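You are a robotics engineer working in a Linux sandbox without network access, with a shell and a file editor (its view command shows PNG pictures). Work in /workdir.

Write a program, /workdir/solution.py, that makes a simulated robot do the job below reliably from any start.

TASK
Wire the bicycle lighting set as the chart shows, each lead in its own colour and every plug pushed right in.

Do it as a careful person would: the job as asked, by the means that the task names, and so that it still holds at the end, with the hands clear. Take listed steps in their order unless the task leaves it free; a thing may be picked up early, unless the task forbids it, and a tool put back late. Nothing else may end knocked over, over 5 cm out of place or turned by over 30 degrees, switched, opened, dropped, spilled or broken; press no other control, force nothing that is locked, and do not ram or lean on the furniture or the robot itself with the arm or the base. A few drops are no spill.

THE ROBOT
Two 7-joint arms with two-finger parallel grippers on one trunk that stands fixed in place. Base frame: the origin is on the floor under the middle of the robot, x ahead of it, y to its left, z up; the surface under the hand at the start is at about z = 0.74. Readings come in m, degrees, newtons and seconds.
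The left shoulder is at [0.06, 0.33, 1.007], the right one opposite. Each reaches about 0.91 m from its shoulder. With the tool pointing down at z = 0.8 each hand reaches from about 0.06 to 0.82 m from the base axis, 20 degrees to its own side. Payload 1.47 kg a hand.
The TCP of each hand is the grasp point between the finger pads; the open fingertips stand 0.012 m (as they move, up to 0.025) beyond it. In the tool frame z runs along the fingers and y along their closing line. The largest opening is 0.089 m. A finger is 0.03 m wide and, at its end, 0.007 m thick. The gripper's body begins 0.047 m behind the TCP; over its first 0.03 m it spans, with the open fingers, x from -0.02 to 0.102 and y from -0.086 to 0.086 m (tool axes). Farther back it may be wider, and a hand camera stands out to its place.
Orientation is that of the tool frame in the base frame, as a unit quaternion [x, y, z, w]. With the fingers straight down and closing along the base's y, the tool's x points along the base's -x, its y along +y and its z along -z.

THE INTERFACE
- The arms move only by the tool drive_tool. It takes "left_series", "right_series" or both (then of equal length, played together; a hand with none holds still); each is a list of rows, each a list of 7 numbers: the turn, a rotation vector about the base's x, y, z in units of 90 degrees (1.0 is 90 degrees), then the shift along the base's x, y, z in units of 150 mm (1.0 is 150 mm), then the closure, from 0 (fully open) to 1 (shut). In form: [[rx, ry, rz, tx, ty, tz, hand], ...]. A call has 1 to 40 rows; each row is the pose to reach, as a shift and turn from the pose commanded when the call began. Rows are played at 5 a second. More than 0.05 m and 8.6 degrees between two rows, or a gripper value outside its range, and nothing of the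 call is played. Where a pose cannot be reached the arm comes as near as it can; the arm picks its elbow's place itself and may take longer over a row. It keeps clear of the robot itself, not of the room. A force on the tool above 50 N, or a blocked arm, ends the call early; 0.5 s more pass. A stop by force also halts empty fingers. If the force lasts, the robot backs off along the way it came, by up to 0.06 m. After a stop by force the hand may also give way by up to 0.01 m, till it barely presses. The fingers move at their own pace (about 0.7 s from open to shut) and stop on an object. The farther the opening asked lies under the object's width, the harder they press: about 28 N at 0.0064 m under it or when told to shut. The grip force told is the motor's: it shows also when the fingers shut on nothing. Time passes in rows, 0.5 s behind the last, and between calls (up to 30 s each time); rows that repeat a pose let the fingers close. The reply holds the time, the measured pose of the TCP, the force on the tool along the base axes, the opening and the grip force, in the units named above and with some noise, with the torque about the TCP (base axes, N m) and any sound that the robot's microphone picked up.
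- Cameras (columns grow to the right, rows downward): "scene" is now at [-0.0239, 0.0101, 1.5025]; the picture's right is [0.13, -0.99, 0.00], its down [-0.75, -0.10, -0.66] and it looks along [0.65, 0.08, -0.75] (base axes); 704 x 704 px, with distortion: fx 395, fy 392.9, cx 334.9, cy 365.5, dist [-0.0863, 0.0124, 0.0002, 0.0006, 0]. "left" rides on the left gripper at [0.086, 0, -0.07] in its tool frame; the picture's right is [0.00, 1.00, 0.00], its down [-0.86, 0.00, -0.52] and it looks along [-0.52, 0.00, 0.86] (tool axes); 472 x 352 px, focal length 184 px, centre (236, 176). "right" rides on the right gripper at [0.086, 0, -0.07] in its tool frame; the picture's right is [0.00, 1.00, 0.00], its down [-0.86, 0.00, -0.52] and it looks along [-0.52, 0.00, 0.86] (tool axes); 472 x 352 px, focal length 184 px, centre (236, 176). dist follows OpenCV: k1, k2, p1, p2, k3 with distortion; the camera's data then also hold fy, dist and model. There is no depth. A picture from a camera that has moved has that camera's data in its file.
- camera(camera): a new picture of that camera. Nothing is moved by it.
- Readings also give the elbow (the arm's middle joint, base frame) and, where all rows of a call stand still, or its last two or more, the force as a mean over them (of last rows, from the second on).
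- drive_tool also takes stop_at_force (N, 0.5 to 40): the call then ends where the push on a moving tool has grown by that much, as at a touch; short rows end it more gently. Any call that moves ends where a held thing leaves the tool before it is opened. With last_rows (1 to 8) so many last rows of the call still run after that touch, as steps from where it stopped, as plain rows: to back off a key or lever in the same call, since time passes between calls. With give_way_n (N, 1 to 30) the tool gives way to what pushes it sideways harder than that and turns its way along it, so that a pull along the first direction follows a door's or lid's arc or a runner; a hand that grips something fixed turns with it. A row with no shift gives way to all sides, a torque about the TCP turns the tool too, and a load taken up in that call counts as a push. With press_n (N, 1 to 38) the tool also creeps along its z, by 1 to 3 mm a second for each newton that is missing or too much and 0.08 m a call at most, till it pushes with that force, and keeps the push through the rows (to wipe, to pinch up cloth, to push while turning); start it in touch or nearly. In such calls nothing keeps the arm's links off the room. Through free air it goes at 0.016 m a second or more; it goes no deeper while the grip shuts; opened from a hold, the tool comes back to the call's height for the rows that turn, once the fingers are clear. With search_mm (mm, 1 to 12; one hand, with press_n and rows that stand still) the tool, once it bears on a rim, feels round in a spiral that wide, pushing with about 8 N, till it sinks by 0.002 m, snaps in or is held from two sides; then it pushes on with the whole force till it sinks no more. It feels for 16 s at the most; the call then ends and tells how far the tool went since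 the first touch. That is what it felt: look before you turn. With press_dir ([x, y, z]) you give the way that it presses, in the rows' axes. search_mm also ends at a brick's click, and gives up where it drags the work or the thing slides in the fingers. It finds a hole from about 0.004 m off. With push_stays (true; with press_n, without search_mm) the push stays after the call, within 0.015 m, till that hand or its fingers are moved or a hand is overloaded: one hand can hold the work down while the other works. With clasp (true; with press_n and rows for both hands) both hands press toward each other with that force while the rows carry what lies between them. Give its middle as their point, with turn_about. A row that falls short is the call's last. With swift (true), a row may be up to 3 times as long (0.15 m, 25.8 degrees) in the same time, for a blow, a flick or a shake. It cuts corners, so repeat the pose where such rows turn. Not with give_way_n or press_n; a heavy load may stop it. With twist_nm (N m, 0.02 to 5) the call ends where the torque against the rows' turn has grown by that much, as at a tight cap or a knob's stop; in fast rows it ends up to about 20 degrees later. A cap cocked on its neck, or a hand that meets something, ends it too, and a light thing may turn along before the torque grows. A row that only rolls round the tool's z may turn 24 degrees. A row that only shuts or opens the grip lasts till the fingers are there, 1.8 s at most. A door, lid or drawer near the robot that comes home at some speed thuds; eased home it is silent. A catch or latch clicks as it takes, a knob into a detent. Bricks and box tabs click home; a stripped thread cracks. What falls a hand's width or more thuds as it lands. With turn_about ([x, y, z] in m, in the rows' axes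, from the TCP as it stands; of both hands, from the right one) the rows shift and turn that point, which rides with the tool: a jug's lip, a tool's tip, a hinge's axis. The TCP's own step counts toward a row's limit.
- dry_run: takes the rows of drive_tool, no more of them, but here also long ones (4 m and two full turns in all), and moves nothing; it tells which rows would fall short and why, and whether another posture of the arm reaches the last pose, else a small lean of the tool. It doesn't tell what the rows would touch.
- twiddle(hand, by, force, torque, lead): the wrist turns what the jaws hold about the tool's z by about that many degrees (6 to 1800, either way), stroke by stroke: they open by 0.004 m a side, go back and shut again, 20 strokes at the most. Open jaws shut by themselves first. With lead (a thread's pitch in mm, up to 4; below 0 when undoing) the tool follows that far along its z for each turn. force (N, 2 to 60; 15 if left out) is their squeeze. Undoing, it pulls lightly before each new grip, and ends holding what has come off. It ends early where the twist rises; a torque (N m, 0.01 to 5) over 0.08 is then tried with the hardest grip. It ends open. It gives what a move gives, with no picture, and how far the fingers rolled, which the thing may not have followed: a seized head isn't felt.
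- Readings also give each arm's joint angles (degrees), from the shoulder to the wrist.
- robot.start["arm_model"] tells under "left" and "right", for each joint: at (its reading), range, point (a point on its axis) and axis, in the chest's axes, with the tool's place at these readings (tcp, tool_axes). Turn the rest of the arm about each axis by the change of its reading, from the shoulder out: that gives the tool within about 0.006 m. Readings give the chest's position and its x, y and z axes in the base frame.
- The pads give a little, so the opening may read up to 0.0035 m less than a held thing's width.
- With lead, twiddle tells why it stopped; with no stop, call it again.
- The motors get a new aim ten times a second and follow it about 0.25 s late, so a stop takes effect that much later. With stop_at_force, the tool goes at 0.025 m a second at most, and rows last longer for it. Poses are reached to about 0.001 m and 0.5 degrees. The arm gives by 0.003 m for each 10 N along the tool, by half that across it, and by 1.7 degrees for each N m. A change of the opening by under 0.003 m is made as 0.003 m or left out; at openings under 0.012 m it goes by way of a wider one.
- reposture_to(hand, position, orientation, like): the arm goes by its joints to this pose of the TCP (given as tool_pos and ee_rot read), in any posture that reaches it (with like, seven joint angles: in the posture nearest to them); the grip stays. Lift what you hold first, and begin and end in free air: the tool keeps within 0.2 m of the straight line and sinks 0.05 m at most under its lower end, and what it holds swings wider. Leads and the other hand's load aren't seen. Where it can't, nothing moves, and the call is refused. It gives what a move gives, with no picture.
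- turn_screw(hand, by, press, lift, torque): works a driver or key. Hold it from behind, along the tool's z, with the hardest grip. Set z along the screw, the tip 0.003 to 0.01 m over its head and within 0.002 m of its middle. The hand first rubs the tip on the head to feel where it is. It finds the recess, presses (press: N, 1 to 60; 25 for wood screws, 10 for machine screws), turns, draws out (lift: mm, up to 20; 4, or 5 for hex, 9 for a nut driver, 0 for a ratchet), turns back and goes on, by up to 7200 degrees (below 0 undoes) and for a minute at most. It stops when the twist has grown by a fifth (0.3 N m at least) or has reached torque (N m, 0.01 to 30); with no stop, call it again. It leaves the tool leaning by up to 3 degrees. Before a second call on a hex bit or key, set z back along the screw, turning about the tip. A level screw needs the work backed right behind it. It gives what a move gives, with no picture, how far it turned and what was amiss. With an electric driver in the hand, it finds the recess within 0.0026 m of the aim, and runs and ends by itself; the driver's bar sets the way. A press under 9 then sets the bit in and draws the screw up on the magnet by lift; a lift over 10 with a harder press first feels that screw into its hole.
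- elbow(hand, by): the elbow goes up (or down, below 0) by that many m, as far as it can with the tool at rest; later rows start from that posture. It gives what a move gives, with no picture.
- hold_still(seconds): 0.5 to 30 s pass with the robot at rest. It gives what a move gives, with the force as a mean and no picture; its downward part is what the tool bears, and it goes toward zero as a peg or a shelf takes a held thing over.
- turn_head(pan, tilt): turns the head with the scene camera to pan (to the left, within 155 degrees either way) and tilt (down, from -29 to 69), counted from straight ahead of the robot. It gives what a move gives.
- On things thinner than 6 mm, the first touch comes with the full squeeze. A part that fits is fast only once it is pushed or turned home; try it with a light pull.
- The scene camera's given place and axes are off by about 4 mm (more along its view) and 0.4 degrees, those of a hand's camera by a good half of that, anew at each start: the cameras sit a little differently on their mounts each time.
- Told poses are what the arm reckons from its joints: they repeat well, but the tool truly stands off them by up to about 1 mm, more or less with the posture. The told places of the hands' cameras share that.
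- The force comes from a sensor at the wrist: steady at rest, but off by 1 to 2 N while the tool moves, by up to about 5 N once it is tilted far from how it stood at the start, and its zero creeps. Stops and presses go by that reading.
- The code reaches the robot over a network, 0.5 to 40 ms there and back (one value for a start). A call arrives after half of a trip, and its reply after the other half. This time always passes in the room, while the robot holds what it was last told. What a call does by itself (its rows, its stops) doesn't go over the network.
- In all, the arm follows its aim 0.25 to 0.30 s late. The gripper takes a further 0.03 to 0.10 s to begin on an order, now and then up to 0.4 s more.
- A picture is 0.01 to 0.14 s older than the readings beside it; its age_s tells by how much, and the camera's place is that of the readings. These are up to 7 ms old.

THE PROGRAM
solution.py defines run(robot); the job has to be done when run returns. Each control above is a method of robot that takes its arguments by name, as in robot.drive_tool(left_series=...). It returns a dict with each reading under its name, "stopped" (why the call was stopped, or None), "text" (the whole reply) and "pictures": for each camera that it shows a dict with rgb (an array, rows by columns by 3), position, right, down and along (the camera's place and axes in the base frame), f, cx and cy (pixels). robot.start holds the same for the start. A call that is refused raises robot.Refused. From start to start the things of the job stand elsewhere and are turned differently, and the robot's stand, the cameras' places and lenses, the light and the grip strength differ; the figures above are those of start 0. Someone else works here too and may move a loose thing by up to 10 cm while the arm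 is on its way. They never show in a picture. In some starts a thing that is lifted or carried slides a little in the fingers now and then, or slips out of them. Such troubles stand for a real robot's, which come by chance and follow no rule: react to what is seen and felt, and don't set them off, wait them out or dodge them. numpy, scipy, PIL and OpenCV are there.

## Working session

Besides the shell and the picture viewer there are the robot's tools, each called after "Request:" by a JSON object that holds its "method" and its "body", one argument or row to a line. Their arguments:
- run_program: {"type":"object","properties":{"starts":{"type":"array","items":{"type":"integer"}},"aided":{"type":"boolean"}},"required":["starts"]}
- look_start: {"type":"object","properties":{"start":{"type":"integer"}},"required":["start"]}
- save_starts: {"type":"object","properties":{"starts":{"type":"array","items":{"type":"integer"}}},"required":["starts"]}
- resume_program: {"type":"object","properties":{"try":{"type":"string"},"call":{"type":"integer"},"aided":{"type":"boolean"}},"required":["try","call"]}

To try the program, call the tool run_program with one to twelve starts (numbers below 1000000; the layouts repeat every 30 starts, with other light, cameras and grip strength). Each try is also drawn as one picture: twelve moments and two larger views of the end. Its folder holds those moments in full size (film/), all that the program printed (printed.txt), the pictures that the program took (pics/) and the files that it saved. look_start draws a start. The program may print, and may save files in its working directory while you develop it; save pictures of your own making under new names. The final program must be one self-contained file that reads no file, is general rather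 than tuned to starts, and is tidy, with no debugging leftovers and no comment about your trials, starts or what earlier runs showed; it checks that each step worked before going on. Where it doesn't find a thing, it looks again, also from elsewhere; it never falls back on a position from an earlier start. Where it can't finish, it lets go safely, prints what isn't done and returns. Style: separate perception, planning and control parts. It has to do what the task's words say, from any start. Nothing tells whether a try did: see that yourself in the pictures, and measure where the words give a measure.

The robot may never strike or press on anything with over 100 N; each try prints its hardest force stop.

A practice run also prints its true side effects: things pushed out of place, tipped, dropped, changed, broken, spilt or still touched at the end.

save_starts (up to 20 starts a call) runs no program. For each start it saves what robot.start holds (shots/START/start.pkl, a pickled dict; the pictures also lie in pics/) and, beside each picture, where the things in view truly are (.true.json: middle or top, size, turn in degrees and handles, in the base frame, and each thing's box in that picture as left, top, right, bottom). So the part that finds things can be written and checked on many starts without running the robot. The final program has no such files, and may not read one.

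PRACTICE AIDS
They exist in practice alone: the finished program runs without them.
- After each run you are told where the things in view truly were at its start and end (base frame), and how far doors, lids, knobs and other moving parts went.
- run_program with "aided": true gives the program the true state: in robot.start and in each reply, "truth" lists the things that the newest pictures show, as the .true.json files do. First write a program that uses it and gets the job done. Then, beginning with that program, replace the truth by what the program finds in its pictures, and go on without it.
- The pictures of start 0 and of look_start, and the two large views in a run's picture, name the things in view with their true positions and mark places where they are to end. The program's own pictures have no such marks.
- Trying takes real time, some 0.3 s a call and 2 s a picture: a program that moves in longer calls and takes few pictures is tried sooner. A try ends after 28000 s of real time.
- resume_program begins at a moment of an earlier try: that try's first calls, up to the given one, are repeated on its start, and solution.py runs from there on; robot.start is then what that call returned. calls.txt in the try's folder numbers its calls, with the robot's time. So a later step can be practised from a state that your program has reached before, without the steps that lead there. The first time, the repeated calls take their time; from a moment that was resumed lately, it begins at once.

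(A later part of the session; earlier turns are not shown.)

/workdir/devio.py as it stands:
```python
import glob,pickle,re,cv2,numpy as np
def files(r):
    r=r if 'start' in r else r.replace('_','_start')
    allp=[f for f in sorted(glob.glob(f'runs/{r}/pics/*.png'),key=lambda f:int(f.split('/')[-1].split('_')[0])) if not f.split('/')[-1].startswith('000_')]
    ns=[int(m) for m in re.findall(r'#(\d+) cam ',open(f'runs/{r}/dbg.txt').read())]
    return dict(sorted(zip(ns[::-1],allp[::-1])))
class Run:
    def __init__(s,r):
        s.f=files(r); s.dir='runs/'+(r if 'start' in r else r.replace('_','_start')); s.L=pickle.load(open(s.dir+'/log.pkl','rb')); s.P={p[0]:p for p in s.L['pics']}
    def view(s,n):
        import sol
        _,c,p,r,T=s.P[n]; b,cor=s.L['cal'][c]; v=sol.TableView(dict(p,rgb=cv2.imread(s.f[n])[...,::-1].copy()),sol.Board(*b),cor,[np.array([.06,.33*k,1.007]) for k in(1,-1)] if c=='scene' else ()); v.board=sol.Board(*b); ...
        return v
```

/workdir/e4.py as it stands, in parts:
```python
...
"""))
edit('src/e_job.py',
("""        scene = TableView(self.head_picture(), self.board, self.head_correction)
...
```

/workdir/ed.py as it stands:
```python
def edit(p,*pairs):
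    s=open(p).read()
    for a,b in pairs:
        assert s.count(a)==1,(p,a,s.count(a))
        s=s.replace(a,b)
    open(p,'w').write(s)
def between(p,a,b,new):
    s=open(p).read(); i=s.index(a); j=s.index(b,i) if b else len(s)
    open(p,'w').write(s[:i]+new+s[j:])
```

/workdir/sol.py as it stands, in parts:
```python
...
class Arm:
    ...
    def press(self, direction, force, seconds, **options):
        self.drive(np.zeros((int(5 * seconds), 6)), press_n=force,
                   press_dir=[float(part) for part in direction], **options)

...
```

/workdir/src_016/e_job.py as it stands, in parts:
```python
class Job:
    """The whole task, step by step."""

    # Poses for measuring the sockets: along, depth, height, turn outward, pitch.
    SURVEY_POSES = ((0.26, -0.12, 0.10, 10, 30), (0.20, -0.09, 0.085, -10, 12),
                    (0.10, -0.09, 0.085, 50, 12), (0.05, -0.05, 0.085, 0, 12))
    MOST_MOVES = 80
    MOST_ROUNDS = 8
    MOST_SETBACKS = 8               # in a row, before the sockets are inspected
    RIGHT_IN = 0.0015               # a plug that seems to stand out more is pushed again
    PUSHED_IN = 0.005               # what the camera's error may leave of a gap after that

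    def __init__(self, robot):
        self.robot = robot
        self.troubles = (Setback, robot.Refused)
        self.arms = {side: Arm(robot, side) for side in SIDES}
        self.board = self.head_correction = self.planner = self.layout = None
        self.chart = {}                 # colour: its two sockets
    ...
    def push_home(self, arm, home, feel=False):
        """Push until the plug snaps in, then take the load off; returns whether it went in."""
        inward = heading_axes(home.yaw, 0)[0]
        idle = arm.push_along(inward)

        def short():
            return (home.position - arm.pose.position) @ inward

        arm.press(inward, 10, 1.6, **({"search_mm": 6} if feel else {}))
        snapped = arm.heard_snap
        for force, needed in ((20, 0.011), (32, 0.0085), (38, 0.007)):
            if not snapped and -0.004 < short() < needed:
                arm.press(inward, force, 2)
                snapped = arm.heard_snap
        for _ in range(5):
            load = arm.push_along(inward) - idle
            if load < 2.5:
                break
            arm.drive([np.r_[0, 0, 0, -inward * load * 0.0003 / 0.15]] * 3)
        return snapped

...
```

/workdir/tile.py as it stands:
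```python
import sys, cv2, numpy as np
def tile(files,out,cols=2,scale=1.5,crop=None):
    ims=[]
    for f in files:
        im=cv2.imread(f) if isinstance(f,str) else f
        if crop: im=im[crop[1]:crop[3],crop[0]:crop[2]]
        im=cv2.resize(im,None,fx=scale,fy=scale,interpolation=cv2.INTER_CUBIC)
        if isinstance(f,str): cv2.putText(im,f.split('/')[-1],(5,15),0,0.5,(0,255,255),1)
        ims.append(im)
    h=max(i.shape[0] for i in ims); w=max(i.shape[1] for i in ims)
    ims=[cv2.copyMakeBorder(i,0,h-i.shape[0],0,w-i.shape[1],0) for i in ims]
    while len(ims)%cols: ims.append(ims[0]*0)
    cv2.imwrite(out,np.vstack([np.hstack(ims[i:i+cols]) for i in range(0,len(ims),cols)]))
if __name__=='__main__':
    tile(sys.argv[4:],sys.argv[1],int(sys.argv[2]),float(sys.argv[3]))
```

```bash
cd /workdir; cat src/c_plan.py
```

```text
# ============================================================================
# Planning
# ============================================================================

SIDES = {"left": 1, "right": -1}
HAND_PITCH = 6                      # the hand leans back by this much on a level plug
GRIP_BACK = 0.0035                  # so that the fingers end short of the socket's face
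FINGER_LENGTH = 0.025               # beyond the TCP, with the fingers nearly shut
FINGER_HALF_WIDTH = 0.015
TOUCH_Z = TABLE_Z + FINGER_LENGTH   # the TCP's height when the fingertips are on the table
CARRY_HEIGHT = 0.07
TRAVEL_Z = 0.93

# From a grasp to the poses that show the thing from above and from both sides: ahead, left, up, pitch.
LOOKOUTS = ((0.055, 0, 0.085, 0), (0.015, 0.045, 0.06, HAND_PITCH), (0.015, -0.045, 0.06, HAND_PITCH))

# Corners of the hand (ahead, left, up from the TCP) that must stay off the board.
HAND_CORNERS = np.vstack([grid((-0.024, 0.024), (-0.03, 0.03), [-FINGER_LENGTH]),
                          grid((-0.025, 0.025), (-0.066, 0.066), [0.06]),
                          grid([-0.106], (-0.022, 0.022), [0.06])])


# ---- the hand and what it holds --------------------------------------------

def tool_rotation(numbers):
    """The tool frame, as a matrix, of hands with these poses."""
    return np.swapaxes(heading_axes(numbers[..., 3], numbers[..., 4]), -1, -2) * (-1, 1, -1)


@dataclass(frozen=True)
class Grip:
    """Where a held plug is in the hand: its offset in the hand's axes, its tilt against them."""
    ahead: float
    up: float
    pitch: float

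    @classmethod
    def between(cls, hand, plug):
        ahead, _, up = hand.axes @ (plug.position - hand.position)
        return cls(ahead, up, plug.pitch - hand.pitch)

    def hand(self, plug):
        hand = replace(plug, pitch=plug.pitch - self.pitch)
        return hand.moved((-self.ahead, 0, -self.up) @ hand.axes)


def grasp_pose(plug, floor=TABLE_Z):
    """The hand's pose for taking a plug, with the fingertips just above `floor`."""
    pitch = HAND_PITCH + float(np.clip(plug.pitch, -22, 18))
    tips = plug.position - GRIP_BACK * plug.axes[0]
    lowest = FINGER_HALF_WIDTH * abs(np.sin(np.radians(pitch)))
    tips[2] = max(tips[2] - 0.0037, TABLE_Z + 0.0012 + lowest, floor + 0.0003 + lowest)
    return Pose(*(tips + FINGER_LENGTH * heading_axes(plug.yaw, pitch)[2]), plug.yaw, pitch)


def overreach(board, hand):
    """How far a hand in this pose would stand into the board; below 0 when it is clear."""
    return float(board.local(hand.position + HAND_CORNERS @ hand.axes)[:, 0].max())


def backed_off(board, hand, margin=0.012):
    """The same pose, moved away from the board as far as is needed."""
    back = max(overreach(board, hand) + margin, 0)
    return hand.moved(-back * heading_axes(board.yaw, 0)[0])


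def lookouts(board, hand):
    return [backed_off(board, replace(hand, z=max(hand.z, TOUCH_Z), pitch=pitch).shifted(*step))
            for *step, pitch in LOOKOUTS]


def carry_path(board, start, end):
    """Hand poses from one place to another, above the leads and away from the board."""
    (depth0, along0, _), (depth1, along1, _) = board.local(start.position), board.local(end.position)
    lane = -min(0.04 + 0.35 * abs(along1 - along0), 0.2)
    path = []
    for part in (0, 0.25, 0.8, 1):
        depth = depth0 + part * (depth1 - depth0)
        place = board.point(min(depth, lane) if 0 < part < 1 else depth,
                            along0 + part * (along1 - along0), CARRY_HEIGHT + FINGER_LENGTH)
        pose = Pose(*place, *(start.numbers[3:] + part * (end.numbers[3:] - start.numbers[3:])))
        path.append(backed_off(board, pose) if 0 < part < 1 else pose)
    return path + [end]


# ---- the arms' reach --------------------------------------------------------

SWIVELS = (-40, -20, 0, 20, 40, 58, 72)


@dataclass(frozen=True)
class Posture:
    """An arm, the range that its wrist works in, and the angle of its third joint.

    The wrist rolls a little less than a full turn, and its gap lies near the heading of
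    the sockets.  So there are two ranges of headings, one on each side of the gap, and a
    thing has to be taken and put in the same range.
    """
    side: str
    wrist: int
    swivel: int


POSTURES = [Posture(side, wrist, swivel) for side in SIDES for wrist in (0, 1) for swivel in SWIVELS]


def limit_strain(room):
    """0 for a joint that is well inside its range, 1 near its end, inf beyond."""
    return np.where(room > 4, np.clip(1 - room / 20, 0, 1), np.inf)


class Kinematics:
    """An arm's joint angles for a hand that points down, tabled by distance and height."""

    RADII = np.arange(0.1, 0.95, 0.01)
    HEIGHTS = np.arange(0.72, 1.2, 0.05)
    ELBOW_RANGE = (42, 175)         # a straighter or more folded arm is too weak or too cramped
    UPRIGHT_RADIUS = 0.44           # nearer in, the upper arm leans back and a wide swivel flips over
    WRIST_LENGTH = 0.27
    SHOULDER_ROOM = 0.24            # kept between a hand and the other arm's shoulder

    def __init__(self, start, side):
        model, chest = start["arm_model"][side], np.array(start["chest axes"])
        self.sign, self.readings = SIDES[side], np.array(model["at"])
        self.points = np.array(model["point"]) @ chest + start["chest position"]
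        self.shoulder = self.points[0]
        self.joint_axes = unit(np.array(model["axis"]) @ chest)
        self.tcp = np.array(model["tcp"]) @ chest + start["chest position"]
        self.tool = (np.array(model["tool_axes"]) @ chest).T
        limits = np.array(model["range"])
        limits[3], self.roll_limit = self.ELBOW_RANGE, limits[6, 1]

        radius, z, swivel = grid(self.RADII, self.HEIGHTS, SWIVELS).T
        joints, reached = self.inverse(np.c_[self.shoulder[:2] + np.outer(radius, (1, 0)), z], swivel)
        room = np.minimum(joints - limits[:, 0], limits[:, 1] - joints)[:, 1:6].min(1)
        unsteady = (swivel > 50) & (radius < self.UPRIGHT_RADIUS)
        strain = np.where(reached, limit_strain(room) + abs(swivel - 15) / 150 + 1.4 * unsteady, np.inf)
        self.strain = strain.reshape(len(self.RADII), len(self.HEIGHTS), -1)
        self.table = joints.reshape(*self.strain.shape, 7)

    def forward(self, joints):
        turn, shift = np.tile(np.eye(3), (len(joints), 1, 1)), np.zeros((len(joints), 3))
        points, axes = [], []
        for point, axis, angle in zip(self.points, self.joint_axes, (joints - self.readings).T):
            points.append(turn @ point + shift)
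            axes.append(turn @ axis)
            turn = turn @ Rotation.from_rotvec(angle[:, None] * axis, degrees=True).as_matrix()
            shift = points[-1] - turn @ point
        return turn @ self.tcp + shift, turn @ self.tool, np.stack(points, 1), np.stack(axes, 1)

    def inverse(self, places, swivel):
        """Joint angles, with the third one given, for a hand heading straight ahead."""
        joints = np.array([0, 25, 0, 110, 0, 55, -180]) + np.outer(swivel, (-0.8, 0, 1, 0, -0.4, 0, 0.4))
        wanted = tool_rotation(np.zeros(5))
        for _ in range(20):
            tcp, tool, points, axes = self.forward(joints)
            twist = Rotation.from_matrix(wanted @ np.swapaxes(tool, 1, 2)).as_rotvec()
            error = np.c_[places - tcp, 0.3 * twist]
            rates = np.concatenate([np.cross(axes, tcp[:, None] - points), 0.3 * axes], 2)
            rates[:, 2] = 0
            normal = np.swapaxes(rates, 1, 2) @ rates + 1e-4 * np.eye(6)
            step = (rates @ np.linalg.solve(normal, error[..., None]))[..., 0]
            joints += np.degrees(step) * 0.3 / np.maximum(abs(step).max(1, keepdims=True), 0.3)
        return joints, abs(error).max(1) < 5e-4

    def look_up(self, numbers):
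        """The table's cells for these poses, and their bearings from the shoulder."""
        lean = heading_axes(numbers[..., 3], numbers[..., 4])[..., 2, :] - (0, 0, 1)
        place = numbers[..., :3] + self.WRIST_LENGTH * lean
        reach = place[..., :2] - self.shoulder[:2]
        cells = tuple(np.searchsorted((axis[1:] + axis[:-1]) / 2, value) for axis, value in
                      ((self.RADII, np.linalg.norm(reach, axis=-1)), (self.HEIGHTS, place[..., 2])))
        return cells, bearing(reach)

    def strains(self, numbers):
        """The strain of each of this arm's POSTURES in these poses; inf where it can't be taken."""
        cells, direction = self.look_up(numbers)
        roll = self.table[..., 6][cells] + self.sign * (numbers[..., 3] - direction)[..., None]
        other_shoulder = self.shoulder[:2] * (1, -1)
        cramped = np.linalg.norm(numbers[..., :2] - other_shoulder, axis=-1) < self.SHOULDER_ROOM
        strain = np.where(cramped[..., None], np.inf, self.strain[cells])
        return np.concatenate([strain + limit_strain(self.roll_limit - abs(roll + turn))
                               for turn in (0, 360)], -1)

    def joints(self, pose, posture):
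        cells, direction = self.look_up(pose.numbers)
        turns = np.array([-self.sign * direction, 0, 0, 0, 0, 0,
                          self.sign * (pose.yaw - direction) + 360 * posture.wrist])
        return self.table[cells][SWIVELS.index(posture.swivel)] + turns


# ---- the next move ---------------------------------------------------------

@dataclass(frozen=True)
class Move:
    colour: str
    posture: Posture
    place: Pose                     # of the plug or the piece of cord that is gripped


@dataclass(frozen=True)
class Wiring(Move):
    """Take a plug to its socket."""
    socket: int


@dataclass(frozen=True)
class Placing(Move):
    """Take a plug and put it down where it lies better for being wired."""
    goal: Pose


@dataclass(frozen=True)
class Shift(Move):
    """Take a lead by its cord, and let go of it at the end of the hand's `path`."""
    path: list


def resting_lead(step, turning):
    """A lead at rest as its cord's point `step` sees it, from one plug's middle to the other's."""
    corners = np.vstack([HALF_LEAD, HALF_LEAD[::-1] * (1, -1)]) * (1, turning)
    run = np.r_[0, np.cumsum(np.linalg.norm(np.diff(corners, axis=0), axis=1))]
    stations = np.r_[0, PLUG_TIP + np.arange(0, CORD_LENGTH, CORD_STEP), run[-1]]
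    points = np.stack([np.interp(stations, run, part) for part in (*corners.T, 0 * run)], -1)
    return (points - points[step + 1]) @ heading_axes(bearing(points[step + 3] - points[step - 1]), 0).T


def loop_cover(board, sockets, plug):
    """Whether a lead that hangs between these sockets will lie over or round this plug."""
    depth, along, _ = board.local(plug.position)
    ends = SOCKET_ALONG[list(sockets)]
    slack = np.sqrt(CORD_LENGTH ** 2 - np.ptp(ends) ** 2) / 2
    return ends.min() - 0.03 < along < ends.max() + 0.03 and depth > -0.05 - 0.85 * slack


def cheapest(options):
    """Of pairs of a cost and a move, the move that costs least; None if none can be done."""
    cost, move = min(options, key=lambda option: option[0], default=(np.inf, None))
    return move if np.isfinite(cost) else None


class Planner:
    """Chooses the next move.

    A lead is begun only when it lies on top of the others and near its sockets, and one posture
    serves both to take a plug and to push it in.  Otherwise it is first lifted by its bend and
    laid down where all this holds.  A lead with one plug in is handled by the other plug; only
    where the fingers can't get at that is it drawn out by the cord.
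    """

    LONGEST_DRAG = 0.45             # from a socket to the plug that is left on the table
    MOST_STRAIN = 2.4

    def __init__(self, kinematics, board, chart):
        self.kinematics, self.board, self.chart = kinematics, board, chart
        self.seats = np.array([board.seat(socket).position for socket in range(len(SOCKET_ALONG))])
        self.pushing = np.max([self.strains(many_poses(self.seats, z, board.yaw, HAND_PITCH))
                               for z in (0.8, 0.87)], 0)
        self.done = []              # the moves that worked
        self.failures = []          # since the last of them: place, and penalty by posture
        self.used_places = []       # where a plug has been put, or couldn't be taken

    # ---- what has happened so far ----

    def forget_failures(self):
        self.failures = []

    def note_success(self, move):
        self.done.append(move)
        self.forget_failures()
        if isinstance(move, Placing):
            self.used_places.append(move.goal.position)

    def note_failure(self, move, blocked):
        alike = [(other.side, other.wrist) == (move.posture.side, move.posture.wrist) for other in POSTURES]
        self.failures.append((move.place.position, 0.5 + 0.6 * np.array(alike) + 3 * blocked))
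        if not isinstance(move, Shift):
            self.used_places.append(move.place.position)

    def penalty(self, point):
        return sum(cost for place, cost in self.failures if np.linalg.norm(place - point) < 0.025)

    def moves_running(self, colour):
        """How many of the latest moves were all with this lead."""
        return len(list(itertools.takewhile(lambda move: move.colour == colour, self.done[::-1])))

    # ---- costs ----

    def strains(self, numbers):
        return np.concatenate([arm.strains(numbers) for arm in self.kinematics.values()], -1)

    def handy_side(self, socket):
        """The arm that reaches a socket most easily."""
        return POSTURES[self.pushing[socket].argmin()].side

    def taking(self, points, yaw):
        """The strain of each posture in looking at and gripping things that lie like this."""
        axes = heading_axes(yaw, 0)
        return np.max([self.strains(many_poses(points + step @ axes, TOUCH_Z + step[2], yaw, pitch))
                       for *step, pitch in ((0, 0, 0, HAND_PITCH), *LOOKOUTS)], 0)

    def gripping(self, plug):
        """The cost of each posture in taking a plug where it lies."""
        clear = overreach(self.board, grasp_pose(plug)) < 0
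        return self.taking(plug.position, plug.yaw) + (self.penalty(plug.position) if clear else np.inf)

    def plug_costs(self, layout, colour, points, yaw, socket):
        """How badly plugs in these places would lie for being wired."""
        line = points[:, None] + np.linspace(-0.03, 0.03, 5)[:, None] * heading_axes(yaw, 0)[:, None, 0]
        costs = 8 * np.clip(1 - layout.room(colour, line).min(1) / 0.04, 0, 1) ** 2
        taking = np.maximum(self.taking(points, wrap(yaw) - 8), self.taking(points, wrap(yaw) + 8))
        strain = np.maximum(taking, self.pushing[socket]).min(1)
        costs += np.where(strain < self.MOST_STRAIN - 0.6, strain, 6)
        costs += 4 * np.linalg.norm(points - self.seats[socket], axis=1)
        costs += abs(wrap(yaw - self.board.yaw)) / 200
        for place in self.used_places:
            costs += 3 * (np.linalg.norm((points - place)[:, :2], axis=1) < 0.03)
        depth, along, _ = self.board.local(points).T
        nearest = -0.065 - 0.04 * abs(np.sin(np.radians(yaw - self.board.yaw)))
        inside = (depth > 0.035 - TABLE_FRONT) & (depth < nearest) & (abs(along) < TABLE_HALF_WIDTH - 0.06)
        return np.where(inside, costs, np.inf)

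    def edge_costs(self, cords, margin=0.0):
        """A loose lead that reaches far over the table's edge would slide off it."""
        depth, along, _ = np.moveaxis(self.board.local(cords), -1, 0)
        beyond = np.maximum(-TABLE_FRONT - depth, abs(along) - TABLE_HALF_WIDTH).max(-1) + margin
        return np.where(beyond < 0.035, 80 * np.maximum(beyond, 0), np.inf)

    # ---- which lead, and which kind of move ----

    def targets(self, lead):
        """The socket for each end, such that the cord doesn't cross itself."""
        sockets = sorted(self.chart[lead.colour])
        reverse = lead.turning < 0 if lead.sockets[0] is None else lead.sockets[0] != sockets[0]
        return sockets[::-1] if reverse else sockets

    def order(self, layout):
        """The unfinished leads in the order in which the fewest are buried or dragged about."""
        def harm(first, later):
            lead, other = layout.leads[first], layout.leads[later]
            swept = [*self.board.local(lead.points)[:, 1], *SOCKET_ALONG[list(self.chart[first])]]
            total = 2 * np.clip(layout.lies_over(later, first) + 0.6, 0, 1.2)
            total += 9 * (len(other.loose) < len(lead.loose))
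            for plug in (other.ends[end] for end in other.loose):
                total += 0.5 * loop_cover(self.board, self.chart[first], plug)
                total += 0.1 * (min(swept) < self.board.local(plug.position)[1] < max(swept))
            return total + 5 * bool(self.moves_running(later))

        colours = [colour for colour, lead in layout.leads.items() if lead.loose]
        harms = {pair: harm(*pair) for pair in itertools.permutations(colours, 2)}
        return min(itertools.permutations(colours),
                   key=lambda order: sum(harms[pair] for pair in itertools.combinations(order, 2)))

    def move(self, layout, colour):
        """The next move for a lead, or None."""
        lead = layout.leads[colour]
        if len(lead.loose) == 1:
            return self.wiring(lead, 1) or self.placing(layout, lead, 1) or self.tug(layout, lead)
        sockets, shifts = self.targets(lead), self.moves_running(colour)
        drags = [np.linalg.norm(self.seats[sockets[end]] - lead.ends[1 - end].position) for end in (0, 1)]
        first = int(np.argmax(drags))
        wirings = [self.wiring(lead, end) for end in (first, 1 - first)]
        wiring = wirings[0] or (wirings[1] if np.ptp(drags) < 0.05 or shifts else None)
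        buried = any(layout.lies_over(other, colour) > (0.7 if shifts else -0.3)
                     for other in layout.leads if other != colour)
        far = max(drags) > self.LONGEST_DRAG + 0.08 * shifts
        if wiring and (shifts >= 2 or not (buried or far or any(lead.hidden))):
            return wiring
        return (self.lift_out(layout, lead) or wirings[0] or wirings[1]
                or self.placing(layout, lead, first) or self.placing(layout, lead, 1 - first))

    # ---- moves by a plug ----

    def wiring(self, lead, end):
        """The best way to wire one of a lead's plugs as it lies, or None."""
        plug, socket = lead.ends[end], self.targets(lead)[end]
        costs = np.maximum(self.gripping(plug), self.pushing[socket] + self.penalty(plug.position))
        if costs.min() < self.MOST_STRAIN:
            return Wiring(lead.colour, POSTURES[costs.argmin()], plug, socket)
        return None

    def placing(self, layout, lead, end):
        """The best way to put one of a lead's plugs where it can be wired from, or None."""
        plug = lead.ends[end]
        gripping = self.gripping(plug)
        if gripping.min() >= self.MOST_STRAIN:
            return None
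        return self.resting(layout, lead.colour, plug, self.targets(lead)[end],
                            np.where(gripping < self.MOST_STRAIN, gripping, np.inf))

    def resting(self, layout, colour, plug, socket, posture_costs):
        """The best Placing for a plug, given what each posture costs; None if there is none."""
        depth, along, turn = grid(np.arange(-0.29, -0.07, 0.015), np.arange(-0.5, 0.5, 0.015),
                                  np.arange(-90, 91, 10)).T
        points, yaw = self.board.point(depth, along, PLUG_HALF[2]), self.board.yaw + turn
        costs = self.plug_costs(layout, colour, points, yaw, socket)
        costs += 2 * np.linalg.norm(points - plug.position, axis=1)
        trailing = bearing(points - plug.shifted(ahead=-0.14).position)
        costs += abs(wrap(yaw - trailing)) / 50      # else the cord turns the plug back
        if len(layout.leads[colour].loose) == 2:
            costs += self.edge_costs(points[:, None] + HALF_LEAD[:, :1] * heading_axes(yaw, 0)[:, None, 0])
        other = self.seats[sum(self.chart[colour]) - socket]
        costs += 50 * np.maximum(np.linalg.norm(points - other, axis=1) - 0.8 * CORD_LENGTH, 0)
        totals = costs[:, None] + self.taking(points, yaw) + posture_costs
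        row, posture = np.unravel_index(totals.argmin(), totals.shape)
        goal = Pose(*points[row], yaw[row])
        return Placing(colour, POSTURES[posture], plug, goal) if np.isfinite(totals.min()) else None

    def putting_back(self, layout, wiring):
        """Where to put down a plug that didn't go in."""
        same = np.where([posture == wiring.posture for posture in POSTURES], 0, np.inf)
        placing = self.resting(layout, wiring.colour, wiring.place, wiring.socket, same)
        return placing.goal if placing else wiring.place

    # ---- moves by the cord ----

    def holds(self, layout, lead, ideal):
        """A few places, near the cord's step `ideal`, to take a lead by: step, pose and cost."""
        cord, holds = lead.cord, []
        for step in range(5, min(len(cord) - 2, int(CORD_LENGTH / CORD_STEP) - 3)):
            place = Pose(*cord[step], bearing(cord[step + 2] - cord[step - 2]))
            rest = np.vstack([lead.points[:step + 1], lead.points[step + 16:]])
            room = min(layout.room(lead.colour, cord[step - 2:step + 3]).min(),
                       np.linalg.norm(rest[:, :2] - cord[step, :2], axis=1).min())
            cost = 8 * max(1 - room / 0.03, 0) ** 2 + abs(step - ideal) * 0.04 * len(lead.loose) ** 2
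            cost += 30 * (place.z - CORD_Z) + np.min(self.penalty(place.position))
            reach = self.taking(place.position, np.array([place.yaw, wrap(place.yaw + 180)]))
            holds.append((cost + reach.min(), step, place, cost))
        chosen = []
        for total, step, place, cost in sorted(holds, key=lambda hold: hold[0]):
            if np.isfinite(total) and all(abs(step - other) >= 6 for other, _, _ in chosen):
                chosen.append((step, place, cost))
        return chosen[:6]

    def best_shifts(self, colour, place, costs, stations):
        """The best Shift, with its cost, for each of the two ways round that the hand can hold a cord.

        Each cost belongs to a path; the stations hold the paths' points, heights and turns.
        """
        best = np.argsort(costs)[:3000]
        stations = [(np.broadcast_to(points, (len(costs), 3))[best], TOUCH_Z + height, turns[best])
                    for points, height, turns in stations]
        for start in (place, turned_round(place)):
            poses = np.array([many_poses(points, z, start.yaw + turns) for points, z, turns in stations])
            strains = np.maximum(self.strains(poses).max(0), self.taking(start.position, start.yaw))
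            totals = costs[best, None] + strains + self.penalty(place.position)
            row, posture = np.unravel_index(totals.argmin(), totals.shape)
            path = [backed_off(self.board, Pose(*numbers), margin=0.005) for numbers in poses[:, row]]
            if overreach(self.board, start) < -0.005:
                yield totals.min(), Shift(colour, POSTURES[posture], start, path)

    def lift_out(self, layout, lead):
        """The best way to lift a loose lead until its plugs hang, and lay it down again; or None."""
        options = []
        for step, place, cost in self.holds(layout, lead, CORD_LENGTH / CORD_STEP / 2):
            shape = resting_lead(step, lead.turning)
            strands = [shape[step + 1::-1], shape[step + 1:]]
            middle = (shape[0] + shape[-1]) / 2
            length = np.linalg.norm(shape[[0, -1]], axis=1).max() + PLUG_TIP

            depth, along, turn = grid(np.arange(-0.3, -0.07, 0.015), np.arange(-0.52, 0.53, 0.015),
                                      np.arange(-100, 101, 10)).T
            yaw = self.board.yaw + turn - bearing(middle)
            frames, turns = heading_axes(yaw, 0), wrap(yaw - place.yaw)
            hands = self.board.point(depth, along, 0) - middle @ frames
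            costs = np.where(self.board.local(hands)[:, 0] < -0.1, cost + abs(turns) / 400, np.inf)
            for strand, socket in zip(strands, self.targets(lead)):
                costs += self.plug_costs(layout, lead.colour, hands + strand[-1] @ frames,
                                         yaw + bearing(strand[-1] - strand[-3]), socket)
                cord = hands[:, None] + strand[::4] @ frames
                costs += 2 * np.mean(layout.room(lead.colour, cord) < 0.01, 1)
            off_middle = abs(step * CORD_STEP - CORD_LENGTH / 2)    # the lead then lands less surely
            costs += self.edge_costs(hands[:, None] + shape[::3] @ frames, margin=0.5 * off_middle)

            inward = max(0.06 - TABLE_FRONT - self.board.local(place.position)[0], 0)
            top = place.position + inward * heading_axes(self.board.yaw, 0)[0]
            touches = hands + (length + 0.01) * unit(middle) @ frames
            arc = [(touches + np.sin(angle) * (hands - touches), max(length * np.cos(angle), 0.008), turns)
                   for angle in np.linspace(0, np.pi / 2, 7)]
            for slant in (0, 0.3):
                over = [(top + part * (touches - top), length + 0.03, part * turns)
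                        for part in np.linspace(slant, 1, 5)]
                options += self.best_shifts(lead.colour, place, costs + 3 * slant,
                                            [(place.position, 0.03, 0 * turns)] + over + arc)
        return cheapest(options)

    def tug(self, layout, lead):
        """The best way to draw a half-wired lead's plug out, trailing behind the hand; or None."""
        plug, options = lead.ends[1], []
        for step, place, cost in self.holds(layout, lead, len(lead.cord) - 6):
            steps = np.arange(-0.15, 0.151, 0.015)
            hands = place.position + grid(steps, steps, [0])
            behind, tail = (plug.position - hands) * (1, 1, 0), place.distance(plug)
            turns = wrap(bearing(behind) - bearing(plug.position - place.position))
            costs = cost + 4 * np.linalg.norm(hands - place.position, axis=1) + abs(turns) / 60
            costs += self.plug_costs(layout, lead.colour, hands + tail * unit(behind), bearing(behind),
                                     self.targets(lead)[1])
            costs += 4 * np.clip(1 - layout.room(lead.colour, hands) / 0.03, 0, 1)
            way = np.linspace(place.position, hands, 20)
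            costs += 6 * (layout.room(lead.colour, way).min(0) < 0.008)
            tether = min(step * CORD_STEP, CORD_LENGTH - (len(lead.cord) - step) * CORD_STEP) - 0.07
            tether = max(tether, np.linalg.norm(place.position - lead.cord[0]))
            costs[(np.linalg.norm(hands - lead.cord[0], axis=1) > tether) | (abs(turns) > 75)
                  | (np.linalg.norm(behind, axis=1) < tail + 0.035)] = np.inf
            stations = [(place.position + part * (hands - place.position), height, part * turns)
                        for part, height in ((0, 0.025), (0.3, 0.04), (0.8, 0.04), (1, 0.008))]
            options += self.best_shifts(lead.colour, place, costs, stations)
        return cheapest(options)
```

```bash
cd /workdir; cat > /tmp/e.py <<'EOF'
from ed import *
edit('src/e_job.py',('''                arm.press(inward, force, 2)
                snapped = arm.heard_snap
''','''                arm.press(inward, force, 2)
                snapped = arm.heard_snap
            if snapped:
                arm.press(inward, force, 1.4)       # the snap comes a little before the stop
                break
'''),('RIGHT_IN = 0.0015  ','RIGHT_IN = 0.0011  '))
EOF
PYTHONPATH=. python3 /tmp/e.py; sh build.sh; cat /tmp/bash_jobs.1000/1c0add544d48/rc; cat v/t22.txt | wc -l; grep -c OK v/t22.txt; grep -v OK v/t22.txt | cut -c1-60 | tail -n +14; cat scenes.py; cat show.py
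```

```text
163
150
import sys,cv2,re,numpy as np
from devio import *
from tile import tile
import sol
ims=[]
for x in sys.argv[1:]:
    r,_,rng=x.partition(':'); R=Run(r); lo,hi=[int(v) for v in (rng or '0-9999').split('-')]; txt=open(R.dir+'/dbg.txt').read(); last=None
    for n,f in R.f.items():
        if 'scene' in f and lo<=n<=hi and n>12:
            v=R.view(n); res=.0025; a,d=np.meshgrid(np.arange(.58,-.58,-res),np.arange(.07,-.42,-res)); im=v.sample(v.rgb,v.board.point(d,a,0.004))[...,::-1].copy()
            if last is not None and (np.abs(cv2.GaussianBlur(im.astype('f4')-last,(0,0),1)).max(2)>30).sum()<15: im=ims[-1]; new=False
            else: last=im.astype('f4'); im=cv2.convertScaleAbs(im,alpha=120/v.table_colour.mean()); new=True
            m=re.search(r'(wire|shift|place) \[, \w+\((\w+),? (\S+?),? \((\S+?),(\S+?),.*',txt[txt.index(f'#{n} cam'):])
            def px(x,y): l=v.board.local(np.array([float(x),float(y),0])/1000); return int((.58-l[1])/res),int((.07-l[0])/res)
            if m:
                cv2.circle(im,px(*m.groups()[3:5]),6,(255,0,255) if m[1]!='shift' else (255,255,0),1)
                e=re.search(r'end \((\S+?),(\S+?),',m[0])
                if e: cv2.drawMarker(im,px(*e.groups()),(255,255,0),cv2.MARKER_CROSS,5)
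            if new: cv2.putText(im,f'{r}:{n} '+(' '.join(m.groups()[:3]) if m else ''),(3,190),0,0.45,(0,255,255),1); ims.append(im)
tile(ims,'v/a.png',4,1); print(len(ims))
import sys,cv2
from tile import tile
from devio import files
a=sys.argv[1:]; o={'-c':'4','-s':'1','-x':''}
for k in o:
    if k in a: i=a.index(k); o[k]=a[i+1]; del a[i:i+2]
ims=[]
for x in a:
    r,cs=x.split(':'); F=files(r)
    for c in cs.split(','):
        lo,hi=(c.split('-')*2)[:2]
        for n,f in F.items():
            if int(lo)<=n<=int(hi) and ('-' not in c or 'scene' not in f):
                im=cv2.imread(f)
                if 'scene' in f: im=cv2.resize(im[270:550,120:580],(472,352),interpolation=cv2.INTER_CUBIC)
                if o['-x']: x0,y0,x1,y1=[int(v) for v in o['-x'].split(',')]; im=im[y0:y1,x0:x1]
                im=cv2.resize(im,None,fx=float(o['-s']),fy=float(o['-s']),interpolation=cv2.INTER_CUBIC)
                cv2.putText(im,f'{r}:{n}',(3,13),0,0.45,(0,255,255),1); ims.append(im)
tile(ims,'v/a.png',int(o['-c']),1); print(len(ims))cat: /tmp/bash_jobs.1000/1c0add544d48/rc: No such file or directory
```

```bash
cd /workdir; grep -n "isn't where" runs/01[46]_*/dbg.txt | cut -c1-150; python3 show.py 016_219408:284-312 -c 4 -s 1; python3 scenes.py 016_219408:284-340; cp v/a.png v/b.png;  python3 show.py 016_219408:284,285-298,299,300-313 -c 4 -s 1
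```

```text
runs/014_start3214/dbg.txt:575:>>> trying again: the white plug isn't where it was seen
runs/014_start3214/dbg.txt:588:>>> trying again: the white plug isn't where it was seen
runs/016_start219408/dbg.txt:381:>>> trying again: the white cord isn't where it was seen
runs/016_start219408/dbg.txt:402:>>> trying again: the white cord isn't where it was seen
runs/016_start40020/dbg.txt:607:>>> trying again: the white cord isn't where it was seen
6
4
8
```

View /workdir/v/a.png

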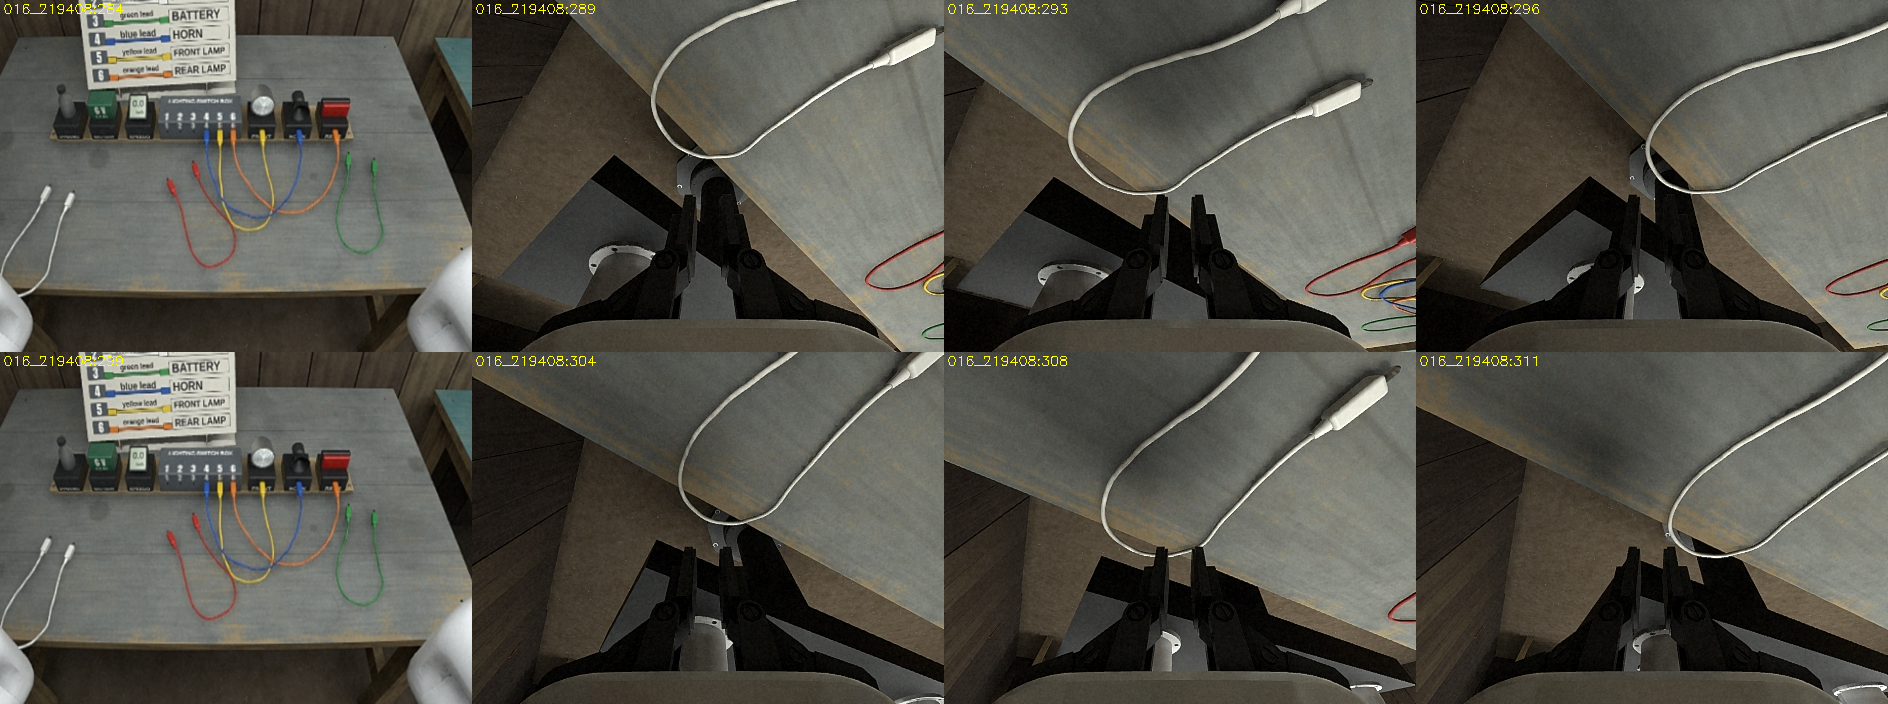

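```bash
cd /workdir; while [ ! -f /tmp/bash_jobs.1000/1c0add544d48/rc ]; do sleep 5; done; cat v/t22.txt | wc -l; grep -c OK v/t22.txt; grep -v OK v/t22.txt | cut -c1-90 | tail -n +14; python3 - <<'EOF'
import re,numpy as np
w=[];n=[]
for l in open('/workdir/v/t22.txt'):
    if ' OK ' in l:
        M=eval(l[l.index('['):l.rindex(']')+1]); w.append((M[-1][0],M[-2][0],len(M)//2,l.split()[0]))
print(sorted(w)[:15]); print([x for x in w if x[2]>1]); print(sorted(x[0] for x in w if x[3].startswith('runs'))[:10])
EOF
```

```text
215
192
shots/730311/pics/000_scene.png None [(1.37, 0.81), (0.05, 0.33), (1.37, 0.81), (0.05, 0.3
shots/730373/pics/000_scene.png NOBOARD [] 0.0
shots/740001/pics/000_scene.png None [(1.38, 0.81), (0.06, 0.32), (1.38, 0.81), (0.06, 0.3
shots/740342/pics/000_scene.png None [(1.37, 0.81), (0.01, 0.4), (1.37, 0.81), (0.01, 0.39
shots/740373/pics/000_scene.png None [(1.36, 0.83), (0.1, 0.38), (1.36, 0.83), (0.11, 0.38
shots/740466/pics/000_scene.png None [(1.36, 0.84), (0.09, 0.41), (1.36, 0.84), (0.09, 0.4
shots/740590/pics/000_scene.png None [(1.38, 0.85), (0.0, 0.26), (1.38, 0.85), (0.01, 0.26
shots/750032/pics/000_scene.png None [(1.37, 0.85), (0.08, 0.45), (1.37, 0.85), (0.05, 0.4
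shots/750342/pics/000_scene.png NOBOARD [] 0.0
shots/750404/pics/000_scene.png NOBOARD [] 0.0
[(0.12, 1.37, 4, 'shots/750435/pics/000_scene.png'), (0.13, 1.39, 1, 'shots/710342/pics/000_scene.png'), (0.14, 1.38, 1, 'shots/740063/pics/000_scene.png'), (0.15, 1.39, 1, 'shots/10/pics/000_scene.png'), (0.16, 1.38, 1, 'shots/720063/pics/000_scene.png'), (0.16, 1.39, 1, 'shots/750373/pics/000_scene.png'), (0.17, 1.38, 1, 'shots/700373/pics/000_scene.png'), (0.18, 1.37, 1, 'shots/740249/pics/000_scene.png'), (0.25, 1.36, 1, 'shots/26/pics/000_scene.png'), (0.26, 1.37, 1, 'shots/730435/pics/000_scene.png'), (0.26, 1.38, 1, 'runs/010_start4/pics/005_scene.png'), (0.27, 1.35, 1, 'shots/9/pics/000_scene.png'), (0.27, 1.36, 1, 'shots/700435/pics/000_scene.png'), (0.27, 1.37, 1, 'runs/011_start9/pics/005_scene.png'), (0.27, 1.37, 1, 'shots/700125/pics/000_scene.png')]
[(0.44, 1.38, 3, 'shots/720559/pics/000_scene.png'), (0.12, 1.37, 4, 'shots/750435/pics/000_scene.png')]
[0.26, 0.27, 0.28, 0.3, 0.3, 0.3, 0.31, 0.32, 0.33, 0.33]
```

```bash
cd /workdir; python3 - <<'EOF'
import cv2,numpy as np
fs=[730311,730373,740001,740342,740373,740466,740590,750032,750342,750404,720559,750435]
ims=[cv2.resize(cv2.imread(f'shots/{f}/pics/000_scene.png')[80:500,100:600],(400,336),interpolation=cv2.INTER_AREA) for f in fs]
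cv2.imwrite('v/a.png',np.vstack([np.hstack(ims[i:i+4]) for i in (0,4,8)]))
EOF
grep runs v/t22.txt | grep -v OK; grep runs v/t22.txt | wc -l; grep -E "85393|330739" v/t22.txt
```

```text
65
runs/016_start330739/pics/005_scene.png OK [(1.38, 0.85), (0.38, 0.72)] 9.1
runs/016_start85393/pics/005_scene.png OK [(1.38, 0.8), (0.4, 0.73)] 7.2
runs/016_start85393/pics/008_scene.png OK [(1.38, 0.79), (0.42, 0.73)] 7.2
runs/016_start85393/pics/011_scene.png OK [(1.38, 0.81), (0.42, 0.74)] 6.5
runs/016_start85393/pics/014_scene.png OK [(1.38, 0.81), (0.47, 0.74)] 7.8
runs/016_start330739/pics/008_scene.png OK [(1.38, 0.82), (0.41, 0.72)] 5.8
runs/016_start330739/pics/011_scene.png OK [(1.38, 0.82), (0.38, 0.74)] 6.1
runs/016_start330739/pics/014_scene.png OK [(1.39, 0.81), (0.39, 0.69)] 6.4
```

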